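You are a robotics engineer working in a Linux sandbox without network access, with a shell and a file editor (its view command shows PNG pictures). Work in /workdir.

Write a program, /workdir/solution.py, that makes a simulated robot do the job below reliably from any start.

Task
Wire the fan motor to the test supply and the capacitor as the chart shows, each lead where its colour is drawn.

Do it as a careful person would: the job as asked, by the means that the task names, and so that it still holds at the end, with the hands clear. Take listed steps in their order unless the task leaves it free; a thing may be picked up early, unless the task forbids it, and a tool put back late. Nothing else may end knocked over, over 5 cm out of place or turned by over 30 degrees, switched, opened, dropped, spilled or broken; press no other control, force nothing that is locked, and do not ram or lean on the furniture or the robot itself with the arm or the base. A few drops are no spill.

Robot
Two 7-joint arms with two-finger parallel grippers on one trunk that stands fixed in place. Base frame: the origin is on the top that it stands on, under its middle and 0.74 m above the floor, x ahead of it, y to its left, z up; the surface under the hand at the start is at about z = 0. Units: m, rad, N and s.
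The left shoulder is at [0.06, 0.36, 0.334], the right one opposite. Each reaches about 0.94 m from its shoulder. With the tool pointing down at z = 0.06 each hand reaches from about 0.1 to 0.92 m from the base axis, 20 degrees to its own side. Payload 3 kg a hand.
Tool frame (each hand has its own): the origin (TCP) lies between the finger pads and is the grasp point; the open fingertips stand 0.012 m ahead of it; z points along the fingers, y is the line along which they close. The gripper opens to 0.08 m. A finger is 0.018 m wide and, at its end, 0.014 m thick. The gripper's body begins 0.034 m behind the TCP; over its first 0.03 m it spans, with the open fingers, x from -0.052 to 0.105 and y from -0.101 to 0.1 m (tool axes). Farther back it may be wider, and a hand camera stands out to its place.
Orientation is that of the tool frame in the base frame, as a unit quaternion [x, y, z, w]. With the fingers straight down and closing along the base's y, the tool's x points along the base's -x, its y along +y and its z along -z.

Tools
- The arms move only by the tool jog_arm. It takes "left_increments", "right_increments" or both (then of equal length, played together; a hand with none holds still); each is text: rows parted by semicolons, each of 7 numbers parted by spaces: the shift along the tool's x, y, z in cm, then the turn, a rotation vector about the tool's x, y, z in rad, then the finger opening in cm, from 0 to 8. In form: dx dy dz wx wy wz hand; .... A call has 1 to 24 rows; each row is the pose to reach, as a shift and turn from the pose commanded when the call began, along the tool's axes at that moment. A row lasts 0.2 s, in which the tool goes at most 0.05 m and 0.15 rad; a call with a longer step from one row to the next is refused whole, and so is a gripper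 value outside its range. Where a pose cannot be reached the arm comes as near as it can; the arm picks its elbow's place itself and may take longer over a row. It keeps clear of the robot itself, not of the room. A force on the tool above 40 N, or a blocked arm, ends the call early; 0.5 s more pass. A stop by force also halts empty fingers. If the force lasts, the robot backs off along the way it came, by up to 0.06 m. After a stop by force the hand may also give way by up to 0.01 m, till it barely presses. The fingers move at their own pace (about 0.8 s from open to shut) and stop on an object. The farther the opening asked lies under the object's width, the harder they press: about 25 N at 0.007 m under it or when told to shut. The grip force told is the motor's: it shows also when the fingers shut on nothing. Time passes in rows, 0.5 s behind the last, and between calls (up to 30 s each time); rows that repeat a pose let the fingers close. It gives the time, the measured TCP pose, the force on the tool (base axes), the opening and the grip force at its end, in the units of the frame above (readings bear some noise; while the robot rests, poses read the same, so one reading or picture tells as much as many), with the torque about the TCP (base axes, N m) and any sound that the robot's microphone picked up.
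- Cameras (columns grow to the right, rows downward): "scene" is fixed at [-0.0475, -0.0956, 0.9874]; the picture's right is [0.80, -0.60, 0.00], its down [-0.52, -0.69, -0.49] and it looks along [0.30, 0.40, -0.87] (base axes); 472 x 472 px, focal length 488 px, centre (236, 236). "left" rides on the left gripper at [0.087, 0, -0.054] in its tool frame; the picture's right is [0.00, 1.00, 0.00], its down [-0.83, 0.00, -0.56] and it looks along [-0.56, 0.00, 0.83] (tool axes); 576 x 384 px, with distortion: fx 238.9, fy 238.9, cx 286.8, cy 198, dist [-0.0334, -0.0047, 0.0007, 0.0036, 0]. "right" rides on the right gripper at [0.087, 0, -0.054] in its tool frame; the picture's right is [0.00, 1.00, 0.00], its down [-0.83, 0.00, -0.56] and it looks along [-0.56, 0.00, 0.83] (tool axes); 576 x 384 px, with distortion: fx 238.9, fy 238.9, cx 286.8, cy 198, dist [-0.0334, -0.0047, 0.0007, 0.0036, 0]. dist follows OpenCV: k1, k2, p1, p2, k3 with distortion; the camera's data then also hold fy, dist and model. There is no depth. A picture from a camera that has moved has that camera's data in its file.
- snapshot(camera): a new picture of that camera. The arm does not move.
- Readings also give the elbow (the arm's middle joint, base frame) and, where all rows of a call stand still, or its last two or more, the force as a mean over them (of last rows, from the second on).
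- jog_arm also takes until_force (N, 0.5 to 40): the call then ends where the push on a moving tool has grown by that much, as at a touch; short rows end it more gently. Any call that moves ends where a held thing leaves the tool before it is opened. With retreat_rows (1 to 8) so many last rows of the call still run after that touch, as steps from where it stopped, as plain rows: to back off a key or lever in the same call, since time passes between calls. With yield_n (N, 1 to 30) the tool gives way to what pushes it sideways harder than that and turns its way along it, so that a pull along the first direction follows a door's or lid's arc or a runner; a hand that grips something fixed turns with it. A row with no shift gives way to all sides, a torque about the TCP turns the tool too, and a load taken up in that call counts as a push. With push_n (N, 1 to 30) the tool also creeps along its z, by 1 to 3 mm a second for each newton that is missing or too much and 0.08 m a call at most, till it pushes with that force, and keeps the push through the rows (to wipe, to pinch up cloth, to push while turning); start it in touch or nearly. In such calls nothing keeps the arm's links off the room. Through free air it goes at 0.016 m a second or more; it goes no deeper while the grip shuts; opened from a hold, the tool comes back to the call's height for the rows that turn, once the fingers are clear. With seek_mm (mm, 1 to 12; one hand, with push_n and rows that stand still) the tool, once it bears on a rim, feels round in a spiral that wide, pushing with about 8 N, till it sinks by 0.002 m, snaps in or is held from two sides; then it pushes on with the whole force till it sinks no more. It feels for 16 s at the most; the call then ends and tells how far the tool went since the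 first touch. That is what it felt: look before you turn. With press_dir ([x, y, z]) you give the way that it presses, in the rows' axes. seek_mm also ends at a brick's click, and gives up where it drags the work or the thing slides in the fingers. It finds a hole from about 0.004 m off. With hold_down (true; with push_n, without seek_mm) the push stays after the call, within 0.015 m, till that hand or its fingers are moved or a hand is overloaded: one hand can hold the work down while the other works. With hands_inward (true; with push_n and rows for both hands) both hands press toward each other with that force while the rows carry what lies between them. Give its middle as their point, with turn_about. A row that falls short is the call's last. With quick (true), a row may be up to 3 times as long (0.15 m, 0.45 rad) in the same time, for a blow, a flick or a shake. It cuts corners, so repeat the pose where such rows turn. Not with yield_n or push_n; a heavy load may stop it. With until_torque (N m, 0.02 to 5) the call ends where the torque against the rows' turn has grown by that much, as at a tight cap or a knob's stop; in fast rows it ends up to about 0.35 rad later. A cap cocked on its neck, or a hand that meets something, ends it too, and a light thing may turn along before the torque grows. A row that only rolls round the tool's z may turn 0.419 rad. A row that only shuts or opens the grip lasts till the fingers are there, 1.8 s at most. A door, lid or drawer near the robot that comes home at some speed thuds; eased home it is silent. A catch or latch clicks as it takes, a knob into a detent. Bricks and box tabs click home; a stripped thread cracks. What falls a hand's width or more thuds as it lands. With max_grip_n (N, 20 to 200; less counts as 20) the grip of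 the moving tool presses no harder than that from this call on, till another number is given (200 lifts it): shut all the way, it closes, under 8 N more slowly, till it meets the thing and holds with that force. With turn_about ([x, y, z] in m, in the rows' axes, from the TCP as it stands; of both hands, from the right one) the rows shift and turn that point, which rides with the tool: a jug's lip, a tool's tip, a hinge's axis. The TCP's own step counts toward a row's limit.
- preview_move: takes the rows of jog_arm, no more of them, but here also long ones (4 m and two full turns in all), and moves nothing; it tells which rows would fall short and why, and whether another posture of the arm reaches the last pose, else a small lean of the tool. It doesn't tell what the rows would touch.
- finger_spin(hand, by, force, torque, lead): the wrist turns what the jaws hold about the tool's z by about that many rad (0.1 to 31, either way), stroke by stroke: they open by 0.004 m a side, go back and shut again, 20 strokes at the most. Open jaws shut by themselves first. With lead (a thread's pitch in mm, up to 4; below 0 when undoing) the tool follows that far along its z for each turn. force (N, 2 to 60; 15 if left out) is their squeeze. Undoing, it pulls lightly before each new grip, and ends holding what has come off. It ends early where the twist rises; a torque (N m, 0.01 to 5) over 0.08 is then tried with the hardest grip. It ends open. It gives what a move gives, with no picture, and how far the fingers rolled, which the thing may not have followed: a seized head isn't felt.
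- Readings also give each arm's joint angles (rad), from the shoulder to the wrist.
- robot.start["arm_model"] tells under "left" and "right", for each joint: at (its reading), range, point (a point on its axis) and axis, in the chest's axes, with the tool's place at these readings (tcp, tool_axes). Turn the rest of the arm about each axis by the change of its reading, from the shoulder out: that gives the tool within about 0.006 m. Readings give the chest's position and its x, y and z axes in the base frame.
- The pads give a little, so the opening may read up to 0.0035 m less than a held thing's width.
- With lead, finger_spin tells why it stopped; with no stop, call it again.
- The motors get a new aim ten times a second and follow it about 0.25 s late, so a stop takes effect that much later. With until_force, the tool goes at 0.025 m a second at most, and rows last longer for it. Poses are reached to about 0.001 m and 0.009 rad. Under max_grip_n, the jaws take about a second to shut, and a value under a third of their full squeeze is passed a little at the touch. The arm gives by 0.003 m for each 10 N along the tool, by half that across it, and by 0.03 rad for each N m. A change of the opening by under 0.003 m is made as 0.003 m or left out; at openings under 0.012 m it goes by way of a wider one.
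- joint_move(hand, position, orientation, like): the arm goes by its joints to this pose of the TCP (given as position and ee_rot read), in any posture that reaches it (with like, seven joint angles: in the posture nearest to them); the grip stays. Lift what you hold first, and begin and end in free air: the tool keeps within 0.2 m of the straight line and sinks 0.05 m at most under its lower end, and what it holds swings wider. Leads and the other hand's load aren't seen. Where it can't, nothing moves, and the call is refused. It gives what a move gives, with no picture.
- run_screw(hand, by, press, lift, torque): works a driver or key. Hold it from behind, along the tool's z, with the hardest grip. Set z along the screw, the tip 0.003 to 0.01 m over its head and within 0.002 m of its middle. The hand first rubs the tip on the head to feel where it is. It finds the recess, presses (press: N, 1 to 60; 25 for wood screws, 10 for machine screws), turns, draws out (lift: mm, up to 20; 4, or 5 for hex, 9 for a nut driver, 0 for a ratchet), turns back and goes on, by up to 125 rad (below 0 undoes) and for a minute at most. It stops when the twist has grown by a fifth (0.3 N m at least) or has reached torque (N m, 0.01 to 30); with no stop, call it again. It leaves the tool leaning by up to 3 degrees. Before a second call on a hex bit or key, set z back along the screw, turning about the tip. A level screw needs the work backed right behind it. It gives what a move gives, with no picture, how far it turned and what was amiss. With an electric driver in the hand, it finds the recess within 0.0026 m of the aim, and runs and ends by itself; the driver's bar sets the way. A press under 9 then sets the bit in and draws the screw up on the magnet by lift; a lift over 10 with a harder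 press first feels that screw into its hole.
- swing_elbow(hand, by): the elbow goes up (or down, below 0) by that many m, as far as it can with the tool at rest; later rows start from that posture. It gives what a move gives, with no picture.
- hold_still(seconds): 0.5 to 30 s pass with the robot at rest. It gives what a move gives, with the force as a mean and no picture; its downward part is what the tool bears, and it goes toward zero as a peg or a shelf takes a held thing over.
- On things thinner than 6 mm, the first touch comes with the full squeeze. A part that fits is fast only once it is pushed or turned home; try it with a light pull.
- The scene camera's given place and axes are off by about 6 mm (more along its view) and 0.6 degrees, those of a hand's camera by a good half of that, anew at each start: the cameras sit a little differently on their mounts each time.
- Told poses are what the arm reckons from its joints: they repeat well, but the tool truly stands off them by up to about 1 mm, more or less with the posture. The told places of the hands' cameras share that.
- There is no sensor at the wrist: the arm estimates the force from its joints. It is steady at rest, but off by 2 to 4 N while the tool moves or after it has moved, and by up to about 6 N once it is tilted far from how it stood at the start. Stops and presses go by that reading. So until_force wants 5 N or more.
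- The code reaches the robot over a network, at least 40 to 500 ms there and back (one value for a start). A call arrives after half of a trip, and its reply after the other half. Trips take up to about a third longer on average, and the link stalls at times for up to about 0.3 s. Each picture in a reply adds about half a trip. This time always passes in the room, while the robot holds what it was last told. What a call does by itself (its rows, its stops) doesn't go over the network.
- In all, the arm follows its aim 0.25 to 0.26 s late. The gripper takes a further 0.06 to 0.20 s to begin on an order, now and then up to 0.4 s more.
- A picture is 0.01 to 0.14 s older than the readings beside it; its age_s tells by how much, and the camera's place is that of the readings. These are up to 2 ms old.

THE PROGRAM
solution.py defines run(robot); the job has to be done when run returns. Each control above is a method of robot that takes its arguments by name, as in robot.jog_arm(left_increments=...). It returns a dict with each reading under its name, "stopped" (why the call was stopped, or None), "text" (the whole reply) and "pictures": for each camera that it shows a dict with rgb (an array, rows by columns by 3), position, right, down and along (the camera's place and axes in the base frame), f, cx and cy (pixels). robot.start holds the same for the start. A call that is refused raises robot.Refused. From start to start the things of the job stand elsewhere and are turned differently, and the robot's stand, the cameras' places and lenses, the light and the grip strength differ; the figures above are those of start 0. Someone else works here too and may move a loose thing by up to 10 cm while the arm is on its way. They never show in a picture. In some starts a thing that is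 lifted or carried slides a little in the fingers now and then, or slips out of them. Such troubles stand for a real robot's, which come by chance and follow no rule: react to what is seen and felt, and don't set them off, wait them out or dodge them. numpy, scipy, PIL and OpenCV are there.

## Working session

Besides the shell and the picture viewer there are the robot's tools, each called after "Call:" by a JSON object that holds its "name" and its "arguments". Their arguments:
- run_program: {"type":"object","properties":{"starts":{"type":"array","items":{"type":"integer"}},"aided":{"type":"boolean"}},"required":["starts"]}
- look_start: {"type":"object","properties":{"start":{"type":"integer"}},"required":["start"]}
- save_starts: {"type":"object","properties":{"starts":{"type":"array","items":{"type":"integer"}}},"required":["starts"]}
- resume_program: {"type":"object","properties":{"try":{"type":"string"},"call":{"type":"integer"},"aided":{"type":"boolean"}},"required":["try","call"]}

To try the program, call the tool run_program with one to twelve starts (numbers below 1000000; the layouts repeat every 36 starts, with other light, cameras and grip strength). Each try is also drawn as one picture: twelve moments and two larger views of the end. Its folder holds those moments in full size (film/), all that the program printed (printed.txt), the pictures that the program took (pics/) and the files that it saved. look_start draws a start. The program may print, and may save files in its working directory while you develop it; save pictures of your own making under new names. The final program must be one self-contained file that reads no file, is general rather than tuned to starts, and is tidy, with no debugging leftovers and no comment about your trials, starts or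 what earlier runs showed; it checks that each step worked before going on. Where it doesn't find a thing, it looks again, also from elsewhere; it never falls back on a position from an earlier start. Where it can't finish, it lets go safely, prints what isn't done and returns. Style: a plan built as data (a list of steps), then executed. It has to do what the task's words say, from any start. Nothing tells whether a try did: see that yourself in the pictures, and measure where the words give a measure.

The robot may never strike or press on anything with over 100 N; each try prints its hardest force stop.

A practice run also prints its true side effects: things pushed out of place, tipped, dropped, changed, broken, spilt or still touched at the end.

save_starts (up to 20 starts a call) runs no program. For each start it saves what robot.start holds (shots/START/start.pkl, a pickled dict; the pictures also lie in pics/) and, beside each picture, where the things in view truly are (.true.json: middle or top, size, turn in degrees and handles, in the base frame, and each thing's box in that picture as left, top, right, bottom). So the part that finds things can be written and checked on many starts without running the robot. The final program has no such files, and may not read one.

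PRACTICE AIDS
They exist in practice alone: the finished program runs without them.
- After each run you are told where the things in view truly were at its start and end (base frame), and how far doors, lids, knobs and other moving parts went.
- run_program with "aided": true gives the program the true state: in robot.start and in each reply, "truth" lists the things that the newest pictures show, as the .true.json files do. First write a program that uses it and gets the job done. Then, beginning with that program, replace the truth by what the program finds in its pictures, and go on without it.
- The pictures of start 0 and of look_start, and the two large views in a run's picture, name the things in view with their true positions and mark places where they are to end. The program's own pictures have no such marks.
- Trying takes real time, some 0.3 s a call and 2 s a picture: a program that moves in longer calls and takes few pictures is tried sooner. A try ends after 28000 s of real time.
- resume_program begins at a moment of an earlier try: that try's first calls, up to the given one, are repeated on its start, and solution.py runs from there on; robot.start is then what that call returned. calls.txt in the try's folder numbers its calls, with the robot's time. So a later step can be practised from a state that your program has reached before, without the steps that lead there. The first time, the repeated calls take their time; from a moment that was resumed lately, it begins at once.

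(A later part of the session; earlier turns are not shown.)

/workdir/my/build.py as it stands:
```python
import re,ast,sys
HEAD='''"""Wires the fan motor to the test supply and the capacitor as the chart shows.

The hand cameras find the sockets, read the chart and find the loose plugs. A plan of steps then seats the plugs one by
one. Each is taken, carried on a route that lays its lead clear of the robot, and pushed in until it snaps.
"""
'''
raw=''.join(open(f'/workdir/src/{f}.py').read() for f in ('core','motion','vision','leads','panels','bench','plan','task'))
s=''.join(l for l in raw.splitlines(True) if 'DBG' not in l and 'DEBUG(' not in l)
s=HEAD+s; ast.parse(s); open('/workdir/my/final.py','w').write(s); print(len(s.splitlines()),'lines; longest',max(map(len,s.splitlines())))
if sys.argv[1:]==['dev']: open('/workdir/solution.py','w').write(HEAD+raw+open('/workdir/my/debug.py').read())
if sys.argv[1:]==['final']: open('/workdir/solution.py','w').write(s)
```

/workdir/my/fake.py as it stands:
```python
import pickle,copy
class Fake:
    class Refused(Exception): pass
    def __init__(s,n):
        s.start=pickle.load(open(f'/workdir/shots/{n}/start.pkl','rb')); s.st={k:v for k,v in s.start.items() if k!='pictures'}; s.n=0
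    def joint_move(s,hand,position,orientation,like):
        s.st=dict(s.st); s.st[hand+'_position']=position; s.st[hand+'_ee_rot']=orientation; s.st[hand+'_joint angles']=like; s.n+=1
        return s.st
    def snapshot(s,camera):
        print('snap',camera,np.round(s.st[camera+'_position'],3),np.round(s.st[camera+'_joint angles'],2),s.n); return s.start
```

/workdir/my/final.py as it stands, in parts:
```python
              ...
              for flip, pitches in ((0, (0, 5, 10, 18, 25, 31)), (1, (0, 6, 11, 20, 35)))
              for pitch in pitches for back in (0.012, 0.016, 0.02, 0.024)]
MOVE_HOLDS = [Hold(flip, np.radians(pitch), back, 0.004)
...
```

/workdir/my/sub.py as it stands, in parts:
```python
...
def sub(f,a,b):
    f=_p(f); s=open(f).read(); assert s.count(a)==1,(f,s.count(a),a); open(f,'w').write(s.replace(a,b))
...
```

```bash
cd /workdir && cat src/motion.py; cat my/t42.py my/t73.py
```

```text
# ---------------------------------------------------------------- moving

POLE = Box((-0.022, -0.022, 0), (0.022, 0.022, 1.0), round_about=2)
POLE_BASE = [Box((-0.057, -0.057, 0), (0.057, 0.057, 0.085), round_about=2),
             Box((-0.13, -0.034, 0.075), (0.086, 0.034, 0.115))]
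KEEP_OFF = 0.021  # the gap that the controller keeps between parts of the robot
PARKED = {"left": np.array([0, -0.3, -1.0, 1.9, 0, 1.5, 0]), "right": np.array([0.0, -0.45, 0, 1.9, 0, 1.5, 0])}
CABLE_LAYER = 0.075  # empty hands travel above the cables
BARRED, TOUCHING = 100.0, 3.5
PART = 8


def other(hand):
    return HANDS[hand == "left"]


class Body:
    """The robot: its readings, its room to move, and its motions. One arm works while the other is parked."""

    def __init__(self, robot):
        self.robot = robot
        self.state = robot.start
        self.arms = {hand: Arm(hand, robot.start) for hand in HANDS}
        self.opening = {hand: self.width(hand) for hand in HANDS}
        self.resting = {hand: self.arms[hand].balls(self.joints(hand), 0.08)[0] for hand in HANDS}
        self.furniture, self.clutter = [], []
        self.random = np.random.default_rng(1)
        self.knocks, self.wary, self.snapped = 0, False, False

    def heed(self, reply):
        """Takes in the reply to a move. After a knock the arm feels its way, and after a few it stops for good."""
        self.state = reply
        self.snapped |= "snap" in reply["text"]
        if "passed its limit" in (reply["stopped"] or ""):
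            print("DBG KNOCK", reply["stopped"][:90], reply["left_position"], reply["right_position"])
            self.knocks, self.wary = self.knocks + 1, True
            if self.knocks > 4:
                raise Stuck("the arm keeps running into something")

    def joints(self, hand):
        return np.array(self.state[hand + "_joint angles"])

    def pose(self, hand):
        return np.array(self.state[hand + "_position"]), Rotation.from_quat(self.state[hand + "_ee_rot"]).as_matrix()

    def width(self, hand):
        return self.state[hand + "_gripper_width"]

    def room(self, points, floor=0.0):
        """How far points are from the bench and what stands on it."""
        boxes = POLE_BASE + self.furniture + self.clutter
        return np.min([points[..., 2] - floor] + [box.distance(points) for box in boxes], 0)

    def tool_clearance(self, poses, opening):
        """For each pose of a hand: the gap to the robot's feet and pole beyond what must be kept, and to the room."""
        points = np.array([position + ball_places(opening)[TOOL] @ axes.T for position, axes in poses])
        feet = np.vstack([balls[BALL_LINK == 0] for balls in self.resting.values()])
        own = np.minimum((gaps(points, feet) - np.tile(RADII[BALL_LINK == 0], 2)).min(2), POLE.distance(points))
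        return (own - RADII[TOOL]).min(1) - KEEP_OFF, (self.room(points, -0.02 * FINGER[TOOL]) - RADII[TOOL]).min(1)

    def clearance(self, hand, q, opening):
        """The same two gaps for postures of an arm, ball by ball."""
        balls = self.arms[hand].balls(q, opening)
        bulky, foot, moving, far = RADII > 0.011, BALL_LINK == 0, BALL_LINK > 1, BALL_LINK > 3
        still, sizes = np.vstack([self.resting[other(hand)][bulky], balls[0, foot]]), np.r_[RADII[bulky], RADII[foot]]
        own, room = np.ones((2,) + balls.shape[:2])
        own[:, moving] = POLE.distance(balls[:, moving]) - RADII[moving]
        own[:, far] = np.minimum(own[:, far], (gaps(balls[:, far], still) - sizes).min(2) - RADII[far])
        own[:, OUTER] = np.minimum(own[:, OUTER], (gaps(balls[:, INNER], balls[:, OUTER]) - TOUCH).min(1))
        room[:, moving] = self.room(balls[:, moving]) - RADII[moving]
        return own - KEEP_OFF, room

    def strain(self, hand, q):
        """A cost for how near the arm's links come to stops and obstacles."""
        own, room = (gap[:, ~TOOL].min(1) for gap in self.clearance(hand, q, 0.02))
        slack = self.arms[hand].slack(q)
        cost = 4 * np.exp(-own.clip(0) / 0.015) + 2 * np.exp(-room.clip(0) / 0.015) + 3 * np.exp(-slack.clip(0) / 0.1)
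        return cost + BARRED * ((own < 0) | (room < 0.005) | (slack < 0.04))

    def postures(self, hand, pose, count=14):
        """Some easy and unlike postures for a pose."""
        q = self.arms[hand].postures(*pose, 64)
        if not len(q):
            return q
        cost, chosen = self.strain(hand, q), []
        for i in np.argsort(cost):
            if cost[i] < BARRED and len(chosen) < count and all(norm(q[i] - q[j]) > 0.45 for j in chosen):
                chosen.append(i)
        return q[chosen]

    def track(self, hand, q, poses):
        """The paths of postures as the tool passes through the poses, and which of them are lost on the way."""
        paths, lost = [], np.zeros(len(q), bool)
        for pose in poses:
            last = q
            q, there = self.arms[hand].follow(q, *pose)
            lost |= ~there | (np.abs(q - last).max(1) > 0.6)
            paths.append(q)
        return np.stack(paths, 1), lost

    def crowding(self, hand, paths, free, leeway):
        """How hard paths press on their bounds, from 0 to TOUCHING and on; the tool counts at its free poses only."""
        arm, q = self.arms[hand], paths.reshape(-1, 7)
        counted = np.resize(free, len(q))[:, None]
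        spaces = [np.where(counted | ~TOOL, gap, 1) for gap in self.clearance(hand, q, 0.013)]
        spaces += [np.where(counted, leeway(*arm.pose(q)), 1), 0.1 * (q - arm.range[:, 0]), 0.1 * (arm.range[:, 1] - q)]
        return np.logaddexp(0, TOUCHING - np.hstack(spaces) / 0.004).reshape(paths.shape[:-1] + (-1,))

    def thread(self, hand, poses):
        """A rough path of postures through poses; it passes over those that are out of reach."""
        layers = {i: self.arms[hand].postures(*pose, 72)
                  for i, pose in enumerate(poses) if i % 2 or i in (0, len(poses) - 1)}
        paths, totals, passed = None, None, []
        for i, q in layers.items():
            if not len(q):
                continue
            costs = 2 * np.minimum(self.strain(hand, q), 15)
            if passed:
                sums = totals + 40 * gaps(q, paths[:, -1]) ** 2 / (i - passed[-1])
                paths, totals = np.concatenate([paths[sums.argmin(1)], q[:, None]], 1), sums.min(1) + costs
            else:
                paths, totals = q[:, None], costs
            passed.append(i)
        return np.array([np.interp(np.arange(len(poses)), passed, joint) for joint in paths[totals.argmin()].T]).T

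    def ease(self, hand, poses, free, leeway):
        """A path of postures that keeps off its bounds, and strictly to the poses that are not free; and its cost."""
        arm, path = self.arms[hand], self.thread(hand, poses)
        places, frames = (np.array(part) for part in zip(*poses))
        weights = np.repeat(np.where(free[:, None], [30, 3], [1500, 300]), 3, 1)
        nodes = np.eye(len(path))
        steps = np.diff(nodes, axis=0)
        smooth = np.kron(40 * steps.T @ steps, np.eye(7))
        legs = np.flatnonzero(free[1:] | free[:-1])
        blend = np.vstack([nodes, nodes[legs] + 0.5 * steps[legs], nodes[legs[-1:]] + 0.8 * steps[legs[-1:]]])
        spread, between_nodes = np.kron(blend, np.eye(7)), len(blend) - len(path)
        best = (np.inf, path, BARRED)
        for count in range(24):
            path[~free] = arm.follow(path[~free], places[~free], frames[~free])[0]
            paths = blend @ path + 1e-5 * np.eye(8, 7, -1)[:, None]
            position, axes = arm.pose(paths[:, :len(path)].reshape(-1, 7))
            spin = Rotation.from_matrix(axes @ np.tile(frames, (8, 1, 1)).swapaxes(1, 2)).as_rotvec()
            astray = np.c_[position - np.tile(places, (8, 1)), spin].reshape(8, -1, 6) * weights
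            misses = np.concatenate([np.pad(astray, ((0, 0), (0, between_nodes), (0, 0))),
                                     self.crowding(hand, paths, np.r_[free, [True] * between_nodes], leeway)], -1)
            total = (misses[0] ** 2).sum() + path.ravel() @ smooth @ path.ravel()
            if total < best[0]:
                gain, worst, stride = best[0] - total, np.abs(misses[0]).max(), np.abs(steps @ path).max()
                cost = worst + total / 50 + 8 * max(worst - 3, 0) + 25 * max(stride - 0.27, 0)
                best = (total, path, cost + BARRED * (worst > TOUCHING or stride > 0.5))
                if gain < 0.01 * total:
                    break
            slopes = np.moveaxis(misses[1:] - misses[0], 0, 1) / 1e-5
            curve = spread.T @ block_diag(*slopes @ slopes.swapaxes(1, 2)) @ spread + smooth
            curve += (1 + count) * np.eye(path.size)
            step = np.linalg.solve(curve, spread.T @ (slopes @ misses[0, ..., None]).ravel() + smooth @ path.ravel())
            path = path - step.reshape(-1, 7) * min(1, 0.3 / np.abs(step).max())
        return best[1:]

    def find_path(self, hand, begin, goal, tries):
        """Joint-space waypoints for an empty hand between two postures, or None."""
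        arm, ends = self.arms[hand], np.array([begin, goal])
        wanted = np.array([[0.016], [0.02], [CABLE_LAYER], [0.012]])

        def margins(q):
            heights = (arm.balls(q, self.width(hand))[..., 2] - RADII)[:, OUTER]
            spaces = *self.clearance(hand, q, self.width(hand)), heights
            return np.array([gap.min(1) for gap in spaces] + [0.1 * arm.slack(q)])

        def free(q):
            away = np.abs(q[:, None] - ends).max(2) * 0.04 - 0.003
            return (margins(q) > np.minimum((at_ends[:, None] + away).min(2), wanted)).all(0)

        def passable(a, b):
            q = np.linspace(a, b, int(np.abs(b - a).max() / 0.04) + 2)
            points = arm.pose(q)[0]
            line = np.linspace(points[0], points[-1], len(q))
            return norm(points - line).max() < 0.12 and points[:, 2].min() > line[:, 2].min() - 0.04 and free(q).all()

        def grow(tree, target):
            """Extends a tree toward a posture, as far as the way is free."""
            nodes, parents = tree
            i = int(np.argmin(norm(np.array(nodes) - target)))
            step = (target - nodes[i]) * min(1, 0.4 / (norm(target - nodes[i]) + 1e-9))
            q = nodes[i] + np.linspace(0, 1, 8)[1:, None] * step
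            count = np.cumprod(free(q)).sum()
            if count > 1:
                nodes.append(q[count - 1])
                parents.append(i)
            return count

        def branch(nodes, parents):
            chain = [len(nodes) - 1]
            while chain[-1]:
                chain.append(parents[chain[-1]])
            return [nodes[i] for i in chain]

        at_ends = margins(ends)
        if passable(begin, goal):
            return [goal]
        trees = [([begin], [0]), ([goal], [0])]
        for tree, end in zip(trees, ends):
            for q in self.track(hand, end[None], [shifted(arm.pose(end), 0.03 * i * EZ) for i in (1, 2, 3)])[0][0]:
                grow(tree, q)
        for n in range(tries):
            first, second = trees[::1 if n % 2 else -1]
            if n % 4 < 2:
                target = begin + (goal - begin) * self.random.random() + self.random.normal(size=7) * (0.25 + n / tries)
            else:
                target = first[0][int(len(first[0]) * self.random.random() ** 0.5)] + self.random.normal(size=7) * 0.25
            if grow(first, np.clip(target, arm.range[:, 0] + 0.06, arm.range[:, 1] - 0.06)) > 1:
                while grow(second, first[0][-1]) == 7:
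                    if norm(second[0][-1] - first[0][-1]) < 1e-6:
                        return self.shorten(branch(*trees[0])[::-1] + branch(*trees[1])[1:], passable)[1:]
        return None

    def shorten(self, path, passable):
        for _ in range(100):
            if len(path) < 3:
                break
            i = self.random.integers(1, len(path) - 1)
            if passable(path[i - 1], path[i + 1]):
                del path[i]
                continue
            moved = path[i] + ((path[i - 1] + path[i + 1]) / 2 - path[i]) * self.random.random(7)
            if passable(path[i - 1], moved) and passable(moved, path[i + 1]):
                path[i] = moved
        return path

    def swing(self, hand, q):
        """Goes by the joints to a posture; tells whether the robot took the order."""
        position, axes = self.arms[hand].pose(q)
        try:
            self.heed(self.robot.joint_move(hand=hand, position=position.tolist(), like=q.tolist(),
                                            orientation=Rotation.from_matrix(axes).as_quat().tolist()))
        except self.robot.Refused as why:
            print("DBG refused", hand, q.round(2).tolist(), self.joints(hand).round(2).tolist(), np.min(self.clearance(hand, q, 0.013), 2).round(3).ravel().tolist(), why)
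            return False
        if np.abs(self.joints(hand) - q).max() > 0.35: print("DBG swing off", hand, (self.joints(hand) - q).round(2))
        if self.state["stopped"]:
            raise Trouble(f"the {hand} arm was stopped: {self.state['stopped']}")
        return True

    def travel(self, hand, goal):
        """Goes round the obstacles to a posture. A leg that the robot refuses is gone in short steps."""
        for _ in range(3):
            begin = self.joints(hand)
            path = self.find_path(hand, begin, goal, 200)
            if path is None:
                legs = [self.find_path(hand, *ends, 4000) for ends in ((begin, PARKED[hand]), (PARKED[hand], goal))]
                if None in legs:
                    break
                path = legs[0] + legs[1]
            for q in path:
                begin = self.joints(hand)
                if self.wary or not self.swing(hand, q):
                    self.sweep(hand, np.linspace(begin, q, int(norm(q - begin) / 0.15) + 2)[1:], 20)
                if np.abs(self.joints(hand) - q).max() > 0.4:
                    break
            else:
                self.wary = False
                return
        print("DBG noway", hand, self.joints(hand).round(3).tolist(), goal.round(3).tolist(), self.width(hand))
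        raise Trouble(f"the {hand} arm found no way")

    def sweep(self, hand, path, force):
        """Takes the tool gently along a path of postures; the arm is set right before it drifts far from them.
        Where that fails, it goes back and takes that part by its joints."""
        while len(path):
            begin, part = self.joints(hand), path[:PART]
            poses = [self.arms[hand].pose(q) for q in (begin, *part)]
            drift = np.abs(self.track(hand, begin[None], poses[1:])[0][0] - part).max(1)
            stride = np.abs(np.diff([begin, *part], axis=0))[:, :6].max(1)
            count = max(1, np.cumprod((drift < 0.22) & (stride < 0.25)).sum())
            there = self.glide(hand, *poses[1:count + 1], until_force=force)
            reached, path = path[count - 1], path[count:]
            print("DBG sweep", there, count, drift[count - 1].round(2), (self.joints(hand) - reached).round(2), self.pose(hand)[0].round(3), self.state["stopped"])
            if self.state["stopped"] and "robot's body" not in self.state["stopped"]:
                raise Trouble(f"the {hand} hand was held up on its way")
            astray = np.abs(self.joints(hand) - reached).max()
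            if (not there or astray > 0.13) and not self.swing(hand, reached) and astray > 0.4:
                passed = np.argmin([norm(position - self.pose(hand)[0]) for position, _ in poses[:count]])
                self.glide(hand, *poses[passed::-1], until_force=force)
                if not all(self.swing(hand, q) for q in (begin, *part[:count])):
                    raise Trouble(f"the {hand} arm did not keep to its way")

    def park(self, hand):
        if norm(self.pose(hand)[0] - self.arms[hand].pose(PARKED[hand])[0]) > 0.02:
            self.travel(hand, PARKED[hand])
        self.resting[hand] = self.arms[hand].balls(self.joints(hand), 0.08)[0]

    @contextmanager
    def alone(self, hand):
        """For planning: takes the other arm as parked."""
        idle = other(hand)
        kept, self.resting[idle] = self.resting[idle], self.arms[idle].balls(PARKED[idle], 0.08)[0]
        yield
        self.resting[idle] = kept

    def go(self, hand, goal):
        """Takes an empty hand to a posture, with the other one out of the way."""
        self.park(other(hand))
        self.travel(hand, goal)

    def effort(self, hand, q):
        return norm((q - self.joints(hand)) * [1, 1, 1, 1, 0.7, 0.7, 0.5])

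    def rows(self, hand, poses):
        here, axes = self.pose(hand)
        rows = [np.r_[(p - here) @ axes * 100, Rotation.from_matrix(axes.T @ r).as_rotvec(), self.opening[hand] * 100]
                for p, r in poses]
        return {hand + "_increments": "; ".join(" ".join(f"{value:.4f}" for value in row) for row in rows)}

    def jog(self, hand, poses, **options):
        """Plays poses, given in the base frame, as the rows of one call."""
        try:
            self.heed(self.robot.jog_arm(**self.rows(hand, poses), **options))
        except self.robot.Refused as why:
            raise Trouble(f"a move of the {hand} hand was refused: {why}") from why
        return self.state

    def glide(self, hand, *poses, step=0.02, until_force=15):
        """Moves the tool in straight lines through poses, until it is held up; tells whether it got there."""
        rows = []
        for first, second in zip((self.pose(hand),) + poses, poses):
            count = int(max(norm(second[0] - first[0]), angle_between(second[1], first[1]) / 6) / step) + 1
            rows += [between(first, second, (i + 1) / count) for i in range(count)]
        for i in range(0, len(rows), 24):
            part = rows[i:i + 24]
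            stopped = self.jog(hand, part, until_force=until_force)["stopped"]
            if stopped or norm(self.pose(hand)[0] - part[-1][0]) > 0.02:
                break
        position, axes = self.pose(hand)
        return norm(position - poses[-1][0]) < 0.0025 and angle_between(axes, poses[-1][1]) < 0.04

    def grip(self, hand, opening):
        self.opening[hand] = opening
        self.jog(hand, [self.pose(hand)])
exec(open('/workdir/my/t30.py').read().split("def one")[0]); P=builtins.print
order=['LINK','FEED','START','OUT','COMMON','NEUTRAL','MAIN','LIVE']
def one(a):
    n,s=a; j=fake_job(n); b=j.bench; b.loose=[]; b.seated=set(order[:order.index(s)])
    return f'{n} {s} '+' '.join(f"{w.hand[0]}{w.hold.flip}/{np.degrees(w.hold.pitch):.0f}/{np.degrees(Rotation.from_matrix(held_frame(w.poses[-1],w.hold)[1]).as_rotvec()[0]):.0f}/{w.hold.back*1e3:.0f}g{(w.poses[2][0][0]-w.poses[1][0][0]-PIN)*1e3:.0f}o{j.body.tool_clearance(w.poses,AJAR)[0].min()*1e3:.0f}:{w.costs.min():.1f}" for w in sorted(j.planner.ways_to_socket(s),key=lambda w:w.costs.min())[:14])
if __name__=='__main__':
    with Pool(2) as p:
        for o in p.imap(one,[(int(n),s) for n in sys.argv[1].split(',') for s in (sys.argv[2:] or order)]): P(o)
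exec(open('/workdir/my/t30.py').read().split("def one")[0]); P=builtins.print
# corridor for the TCP: range of plug-front positions (relative to the mouth) with own>0 and room>0, for back=0
def corridor(j,s,flip,pitch,roll):
    seat=j.bench.mouth(s),turn(0,np.radians(roll)); g=grasp(seat,Hold(flip,np.radians(pitch),0,.004))
    d=np.arange(0,.08,.0005); own,room=j.body.tool_clearance([shifted(g,-x*EX) for x in d],AJAR)
    ok=(own>0)&(room>0)
    return f'{d[ok].min()*1e3:4.1f}-{d[ok].max()*1e3:4.1f}' if ok.any() else '    -    '
for n,s,seated,sg in [(2,'START',('LINK','FEED'),1),(2,'START',('LINK','FEED'),-1),(10,'FEED',('LINK',),1),(32,'START',(),-1),(32,'LINK',('START',),-1),(10,'START',('LINK',),-1)]:
    j=fake_job(n); b=j.bench; b.loose=[]; b.seated=set(seated); b.set_clutter(); P(n,s,seated)
    for flip,pitch in ((1,0),(1,3),(1,6),(1,11),(0,0),(0,10)):
        P(f' {flip}/{pitch:2d}',' '.join(f'{sg*r}:'+corridor(j,s,flip,pitch,sg*r) for r in (10,15,20,25,30,35,40,46)))
```

```bash
cd /workdir && export OMP_NUM_THREADS=1 && cat my/t30.py && cat my/dev.py | head -80 && time python my/t42.py 2,3 START LINK MAIN
```

```text
exec(open('/workdir/my/dev.py').read())
from multiprocessing import Pool
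import builtins
def print(*a): pass
def desc(r): 
    h=r.take.hold; roll=np.degrees(Rotation.from_matrix(held_frame(r.put.poses[-1],h)[1]).as_rotvec()[0])
    return f"{r.take.hand[0]}{h.flip}/{np.degrees(h.pitch):.0f}"+(f"/{roll:.0f}" if not r.put.plug else '')+('c' if h.site else 's' if r.take.opening==WIDE else '')+f":{r.cost:.0f}"
def best(j,H,s):
    pl=j.planner; puts=pl.ways_to_socket(s)
    if not puts: return 'NOPUT'
    r=pl.route_to_socket(H,puts)
    if r: return desc(r)
    r=pl.route_to_stage(H,puts); return 'STAGE '+desc(r) if r else 'NONE'
def one(n):
    j=fake_job(n); b=j.bench; pl=j.planner; out=[]; t=time.time(); hd=lambda s:sorted(b.plugs(CHART[s]),key=b.leads_the_way,reverse=True)
    for pair in (('LINK','START'),('COMMON','MAIN')):
        P=hd(pair[1])
        if P and min(p.spot[0] for p in P)<b.panels[1,0]-.02:
            r=next(filter(None,(pl.route_aside(x,PANEL_OF[b.partner(pair[1])]) for x in P)),None); out.append('aside '+(desc(r) if r else 'NONE'))
            if r: H=r.put.plug; b.loose=[p for p in b.loose if p.colour!=H.colour]+[H,H._replace(spot=H.spot-.25*heading(H.spot[2]))]; b.moved[H.colour]=H.spot,True
        for s in pair:
            P=hd(s)
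            if len(P)==2: out.append(f"{s[:3]} {best(j,P[0],s)}")
            b.loose=[p for p in b.loose if p.colour!=CHART[s]]; b.seated|={s,b.partner(s)}
    return f'{n} '+' | '.join(out)+f' {time.time()-t:.0f}s'
if __name__=='__main__':
    with Pool(2) as p:
        for o in p.imap(one,[int(a) for a in sys.argv[1:]] or range(36)): builtins.print(o,flush=True)
import glob,json,sys,time,pickle,os
for f in ('src/core','src/motion','src/vision','src/leads','src/panels','src/bench','src/plan','src/task'): exec(open(f'/workdir/{f}.py').read())
np.set_printoptions(precision=4,suppress=True,linewidth=170)
def load(f):
    d=json.load(open(f[:-4]+'.json')); d['rgb']=cv2.imread(f)[:,:,::-1]; return d
def pics(run,cam='left'): return [f for f in sorted(glob.glob(f'/workdir/runs/{run}/pics/*_{cam}.png')) if '/000_' not in f]
def truth_plugs(n):
    out={}
    for f in glob.glob(f'/workdir/shots/{n%36}/pics/*.true.json')+glob.glob(f'/workdir/runs/007_start{n}/pics/*.true.json'):
        for t in json.load(open(f))['things']:
            if t['name'].endswith(' plug') and 'yaw' in t:
                d=heading(np.radians(t['yaw']+90)); out[tuple(np.round(t['centre'][:2],2))]=(t['name'].split()[0],np.array(t['centre'])*[1,1,0]+[0,0,.0065]+.012*d,np.arctan2(d[1],d[0]))
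    return list(out.values())
OFFS={**{n:(0,0) for n in range(36)},4:(-.05,-.05),32:(-.05,0),10:(-.05,.05),27:(-.05,.05),29:(-.05,.05),2:(0,-.05),11:(0,-.05),25:(0,-.05)}
def draw(v,items,name=None,k=1):
    im=(255*(v.rgb/255)**.8).astype(np.uint8)[:,:,::-1].copy()
    if k!=1: im=cv2.resize(im,None,fx=k,fy=k,interpolation=cv2.INTER_CUBIC)
    for spot,txt in items:
        P=(v.project(place(spot,np.array([(.018,0),(0,0),(0,.0065),(-.028,.0065),(-.028,-.0065),(0,-.0065),(0,0)])))+.5)*k-.5
        cv2.polylines(im,[np.round(P*8).astype(np.int32)],False,(0,255,0),1,cv2.LINE_AA,3); cv2.putText(im,txt,tuple(int(a) for a in P[0]+6),0,.35,(255,255,255),1)
    if name: cv2.putText(im,name,(3,12),0,.45,(0,255,255),1)
    return im
def sheet(ims,cols,f='/workdir/my/z.png'):
    ims=list(ims)
    while len(ims)%cols: ims.append(ims[0]*0)
    cv2.imwrite(f,np.vstack([np.hstack(ims[i:i+cols]) for i in range(0,len(ims),cols)]))
def crop(v,spot,txt='',half=.04,S=250,img=None):
    c=v.project(place(spot,np.array([(-.01,0)])))[0]; h=max(int(half*v.focal[0]/abs((place(spot,np.zeros((1,2)))[0]-v.position)@v.axes[:,2])),12); k=S/(2*h); x0,y0=int(c[0])-h,int(c[1])-h
    src=(255*(v.rgb/255)**.8).astype(np.uint8)[:,:,::-1] if img is None else cv2.cvtColor((np.clip(img,0,1)*255).astype(np.uint8),cv2.COLOR_GRAY2BGR)
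    im=cv2.resize(cv2.copyMakeBorder(src,400,400,400,400,0)[y0+400:y0+400+2*h,x0+400:x0+400+2*h],(S,S),interpolation=cv2.INTER_CUBIC)
    P=(v.project(place(spot,np.array([(.018,0),(0,.0065),(-.028,.0065),(-.028,-.0065),(0,-.0065)])))+.5-[x0,y0])*k-.5
    for p in P: cv2.circle(im,tuple(int(round(a)) for a in p),1,(0,255,0),-1)
    cv2.putText(im,txt,(3,12),0,.4,(0,255,255),1); return im
def overlay(v,B,k=2,g=.7):
    im=cv2.resize((255*(v.rgb/255)**g).astype(np.uint8)[:,:,::-1],None,fx=k,fy=k,interpolation=cv2.INTER_CUBIC)
    def line(P):
        if (((P-v.position)@v.axes[:,2])<.03).any(): return
        cv2.polylines(im,[np.round(((v.project(P)+.5)*k-.5)*8).astype(np.int32)],False,(0,255,0),1,cv2.LINE_AA,3)
    for b in B:
        if b.round_about is not None:
            a=np.linspace(0,2*PI,30); j=b.round_about
            for s in (-1,1):
                L=np.zeros((30,3)); L[:,j]=s*b.half[j]; L[:,j-1]=np.cos(a)*b.half[j-1]; L[:,j-2]=np.sin(a)*b.half[j-1]; line(b.middle+L@b.axes.T)
            continue
        for j in range(3):
            for s in ((1,1),(1,-1),(-1,1),(-1,-1)):
                L=np.zeros((8,3)); L[:,j]=np.linspace(-1,1,8); L[:,j-1],L[:,j-2]=s; line(b.middle+(L*b.half)@b.axes.T)
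    return im

def DEBUG(*a): pass
def true_panels(n):
    ox,oy=OFFS[n%36]; return np.array([[.26+ox,.645+oy],[.26+ox,.49+oy],[.26+ox,.225+oy]])
CHART=dict(LIVE='red',MAIN='red',NEUTRAL='black',COMMON='black',LINK='yellow',FEED='yellow',START='blue',OUT='blue')
exec(open('/workdir/my/fake.py').read())
def fake_job(n):
    j=Job(Fake(n%36)); j.bench.panels=true_panels(n); j.body.furniture=furniture(j.bench.panels); j.bench.chart=CHART
    j.bench.loose=[Plug(c,np.r_[f[:2],y],np.array([np.r_[(f-heading(y)*(.052+.01*k))[:2],y] for k in range(12)]),0) for c,f,y in truth_plugs(n)]
    return j
def scatter(x,y,c,xr,yr,cr,W=560,H=380,gx=None,gy=None):
    im=np.full((H,W,3),255,np.uint8); X=lambda v:int((v-xr[0])/(xr[1]-xr[0])*W); Y=lambda v:int(H-(v-yr[0])/(yr[1]-yr[0])*H)
    for v in np.arange(np.ceil(xr[0]/gx)*gx,xr[1],gx): cv2.line(im,(X(v),0),(X(v),H),(215,)*3); cv2.putText(im,'%g'%round(v,4),(X(v)+2,H-3),0,.35,(0,0,0))
    for v in np.arange(np.ceil(yr[0]/gy)*gy,yr[1],gy): cv2.line(im,(0,Y(v)),(W,Y(v)),(215,)*3); cv2.putText(im,'%g'%round(v,4),(2,Y(v)-2),0,.35,(0,0,0))
    col=cv2.applyColorMap((ramp(np.array(c,float),*cr)*255).astype(np.uint8)[:,None],cv2.COLORMAP_JET)[:,0]
    for a,b,k in zip(x,y,col): cv2.circle(im,(X(a),Y(b)),2,[int(v*.85) for v in k],-1)
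    return im
2 START l1/0/-15/24g4o5:5.3 l1/0/-10/24g4o4:5.9 r1/0/20/24g4o2:7.7 r1/0/15/24g4o2:7.8 r1/6/46/16g4o3:11.5
2 LINK l1/20/-30/24g4o5:4.8 l1/20/-25/20g4o5:5.1 r1/0/20/24g4o4:7.1 r1/0/25/24g4o3:7.5 l1/0/30/24g4o2:9.8
2 MAIN l0/5/-10/24g11o14:2.0 l0/10/-15/16g11o18:2.1 l0/5/-15/24g11o19:2.2 l0/10/-10/16g11o13:3.6 l0/18/-15/12g11o13:5.7 l1/20/-15/12g11o10:6.9
3 START l1/0/-15/24g11o22:2.6 l1/0/-10/24g11o19:2.8 l1/6/-10/20g11o16:4.6 r1/0/25/24g4o5:5.5 r1/0/20/24g4o7:6.0 l1/11/-15/24g11o6:7.6 r1/6/20/20g4o3:8.9
3 LINK l0/10/-15/20g11o25:1.0 l0/18/-20/20g11o18:1.1 l0/25/-25/16g11o17:1.1 l0/5/-10/24g11o24:1.2 l0/5/-15/24g11o29:1.4 l0/25/-30/16g11o24:1.6 l0/31/-30/16g11o15:1.7 l0/31/-25/12g11o10:1.7 l1/20/-20/20g11o15:2.0 l0/10/-10/20g11o20:2.0 l0/0/-10/24g11o27:2.2 l1/35/-30/12g11o11:2.3 l0/18/-15/16g11o15:2.5 l1/35/-25/12g7o6:3.5
3 MAIN l0/10/-10/20g11o41:1.1 l0/18/-10/16g11o31:1.4 l0/25/-15/16g11o29:1.6 l0/18/-15/16g11o39:1.6 l0/5/-10/24g11o43:1.6 l1/20/-15/16g11o36:1.6 l0/10/-15/16g11o49:1.8 l0/31/-15/16g11o20:1.8 l1/20/-10/16g11o28:1.8 l0/5/0/24g11o33:1.9 l1/35/-15/16g11o15:2.4 l0/25/-10/16g11o21:2.7 l0/31/-10/16g11o13:3.4 l1/35/-10/16g11o8:3.6
real	0m8.883s
user	0m13.079s
sys	0m1.227s
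```

```bash
cd /workdir && export OMP_NUM_THREADS=1 && cat my/sub.py && (time python my/t30.py 2 11 25 3) && python - <<'E'
exec(open('my/sub.py').read())
sub('plan',"for back in (0.012, 0.016, 0.02, 0.024)]","for back in (0.012, 0.016, 0.02, 0.022, 0.024)]")
E
python my/t42.py 2,3 START LINK MAIN;  python my/t30.py 2 11 25 3
```

```text
def _p(f): return '/workdir/'+(f if '.' in f else f'src/{f}.py')
def sub(f,a,b):
    f=_p(f); s=open(f).read(); assert s.count(a)==1,(f,s.count(a),a); open(f,'w').write(s.replace(a,b))
def cut(f,a,b,new):
    f=_p(f); s=open(f).read(); i=s.index(a); j=s.index(b,i); open(f,'w').write(s[:i]+new+s[j:])
2 aside l1/20:2 | STA r1/0/20:13 | COM l1/35/-25:5 54s
11 LIN r1/0/20:15 | STA r1/0/20:13 | MAI l0/5/-10s:9 55s
25 COM l1/35/-25s:8 | MAI l0/5/-15:9 37s
3 STA r1/0/20s:13 | COM l0/25/-10:4 | MAI l1/20/-15:5 43s
2 START r1/0/20/22g4o4:5.8 r1/0/25/22g4o4:5.9 l1/0/25/22g4o4:6.0 l1/0/20/22g4o4:6.8 r1/6/46/16g4o3:11.5
2 LINK l1/20/-30/24g4o5:4.8 l1/20/-25/20g4o5:5.1 r1/0/30/22g4o4:6.3 r1/0/20/24g4o4:7.1 l1/0/30/22g4o4:7.7
2 MAIN l0/5/-10/24g11o14:2.0 l0/10/-15/16g11o18:2.1 l0/5/-15/24g11o19:2.2 l0/10/-10/16g11o13:3.6 l0/18/-15/12g11o13:5.7 l1/20/-15/12g11o10:6.9
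3 START l1/0/-15/24g11o22:2.6 l1/0/-10/24g11o19:2.8 l1/6/-10/20g11o16:4.6 r1/0/25/24g4o5:5.5 r1/0/20/24g4o7:6.0 l1/11/-15/24g11o6:7.6 r1/6/20/20g4o3:8.9
3 LINK l0/10/-15/20g11o25:1.0 l0/18/-20/20g11o18:1.1 l0/25/-25/16g11o17:1.1 l0/5/-10/24g11o24:1.2 l0/5/-15/24g11o29:1.4 l0/25/-30/16g11o24:1.6 l0/31/-30/16g11o15:1.7 l0/31/-25/12g11o10:1.7 l1/20/-20/22g11o13:1.9 l0/10/-10/22g11o18:2.1 l0/0/-10/24g11o27:2.2 l1/35/-30/12g11o11:2.3 l0/18/-15/16g11o15:2.5 l1/35/-25/12g7o6:3.5
3 MAIN l0/10/-10/20g11o41:1.1 l0/18/-10/16g11o31:1.4 l0/25/-15/16g11o29:1.6 l0/18/-15/16g11o39:1.6 l0/5/-10/24g11o43:1.6 l1/20/-15/16g11o36:1.6 l0/10/-15/16g11o49:1.8 l0/31/-15/16g11o20:1.8 l1/20/-10/16g11o28:1.8 l0/5/0/24g11o33:1.9 l1/35/-15/16g11o15:2.4 l0/25/-10/16g11o21:2.7 l0/31/-10/16g11o13:3.4 l1/35/-10/16g11o8:3.6
2 aside l1/20:2 | STA r1/0/20:11 | COM l1/35/-25:5 34s
11 LIN r1/0/20:15 | STA r1/0/20:11 | MAI l0/5/-10s:9 42s
25 COM l1/35/-25s:8 | MAI l0/5/-15:9 38s
3 STA r1/0/20s:13 | COM l0/25/-10:4 | MAI l1/20/-15:5 46s
real	1m38.744s
user	2m51.170s
sys	0m9.895s
```

```bash
cd /workdir && python my/build.py dev && cp -r src bak/src_056
```

```text
1827 lines; longest 120
```

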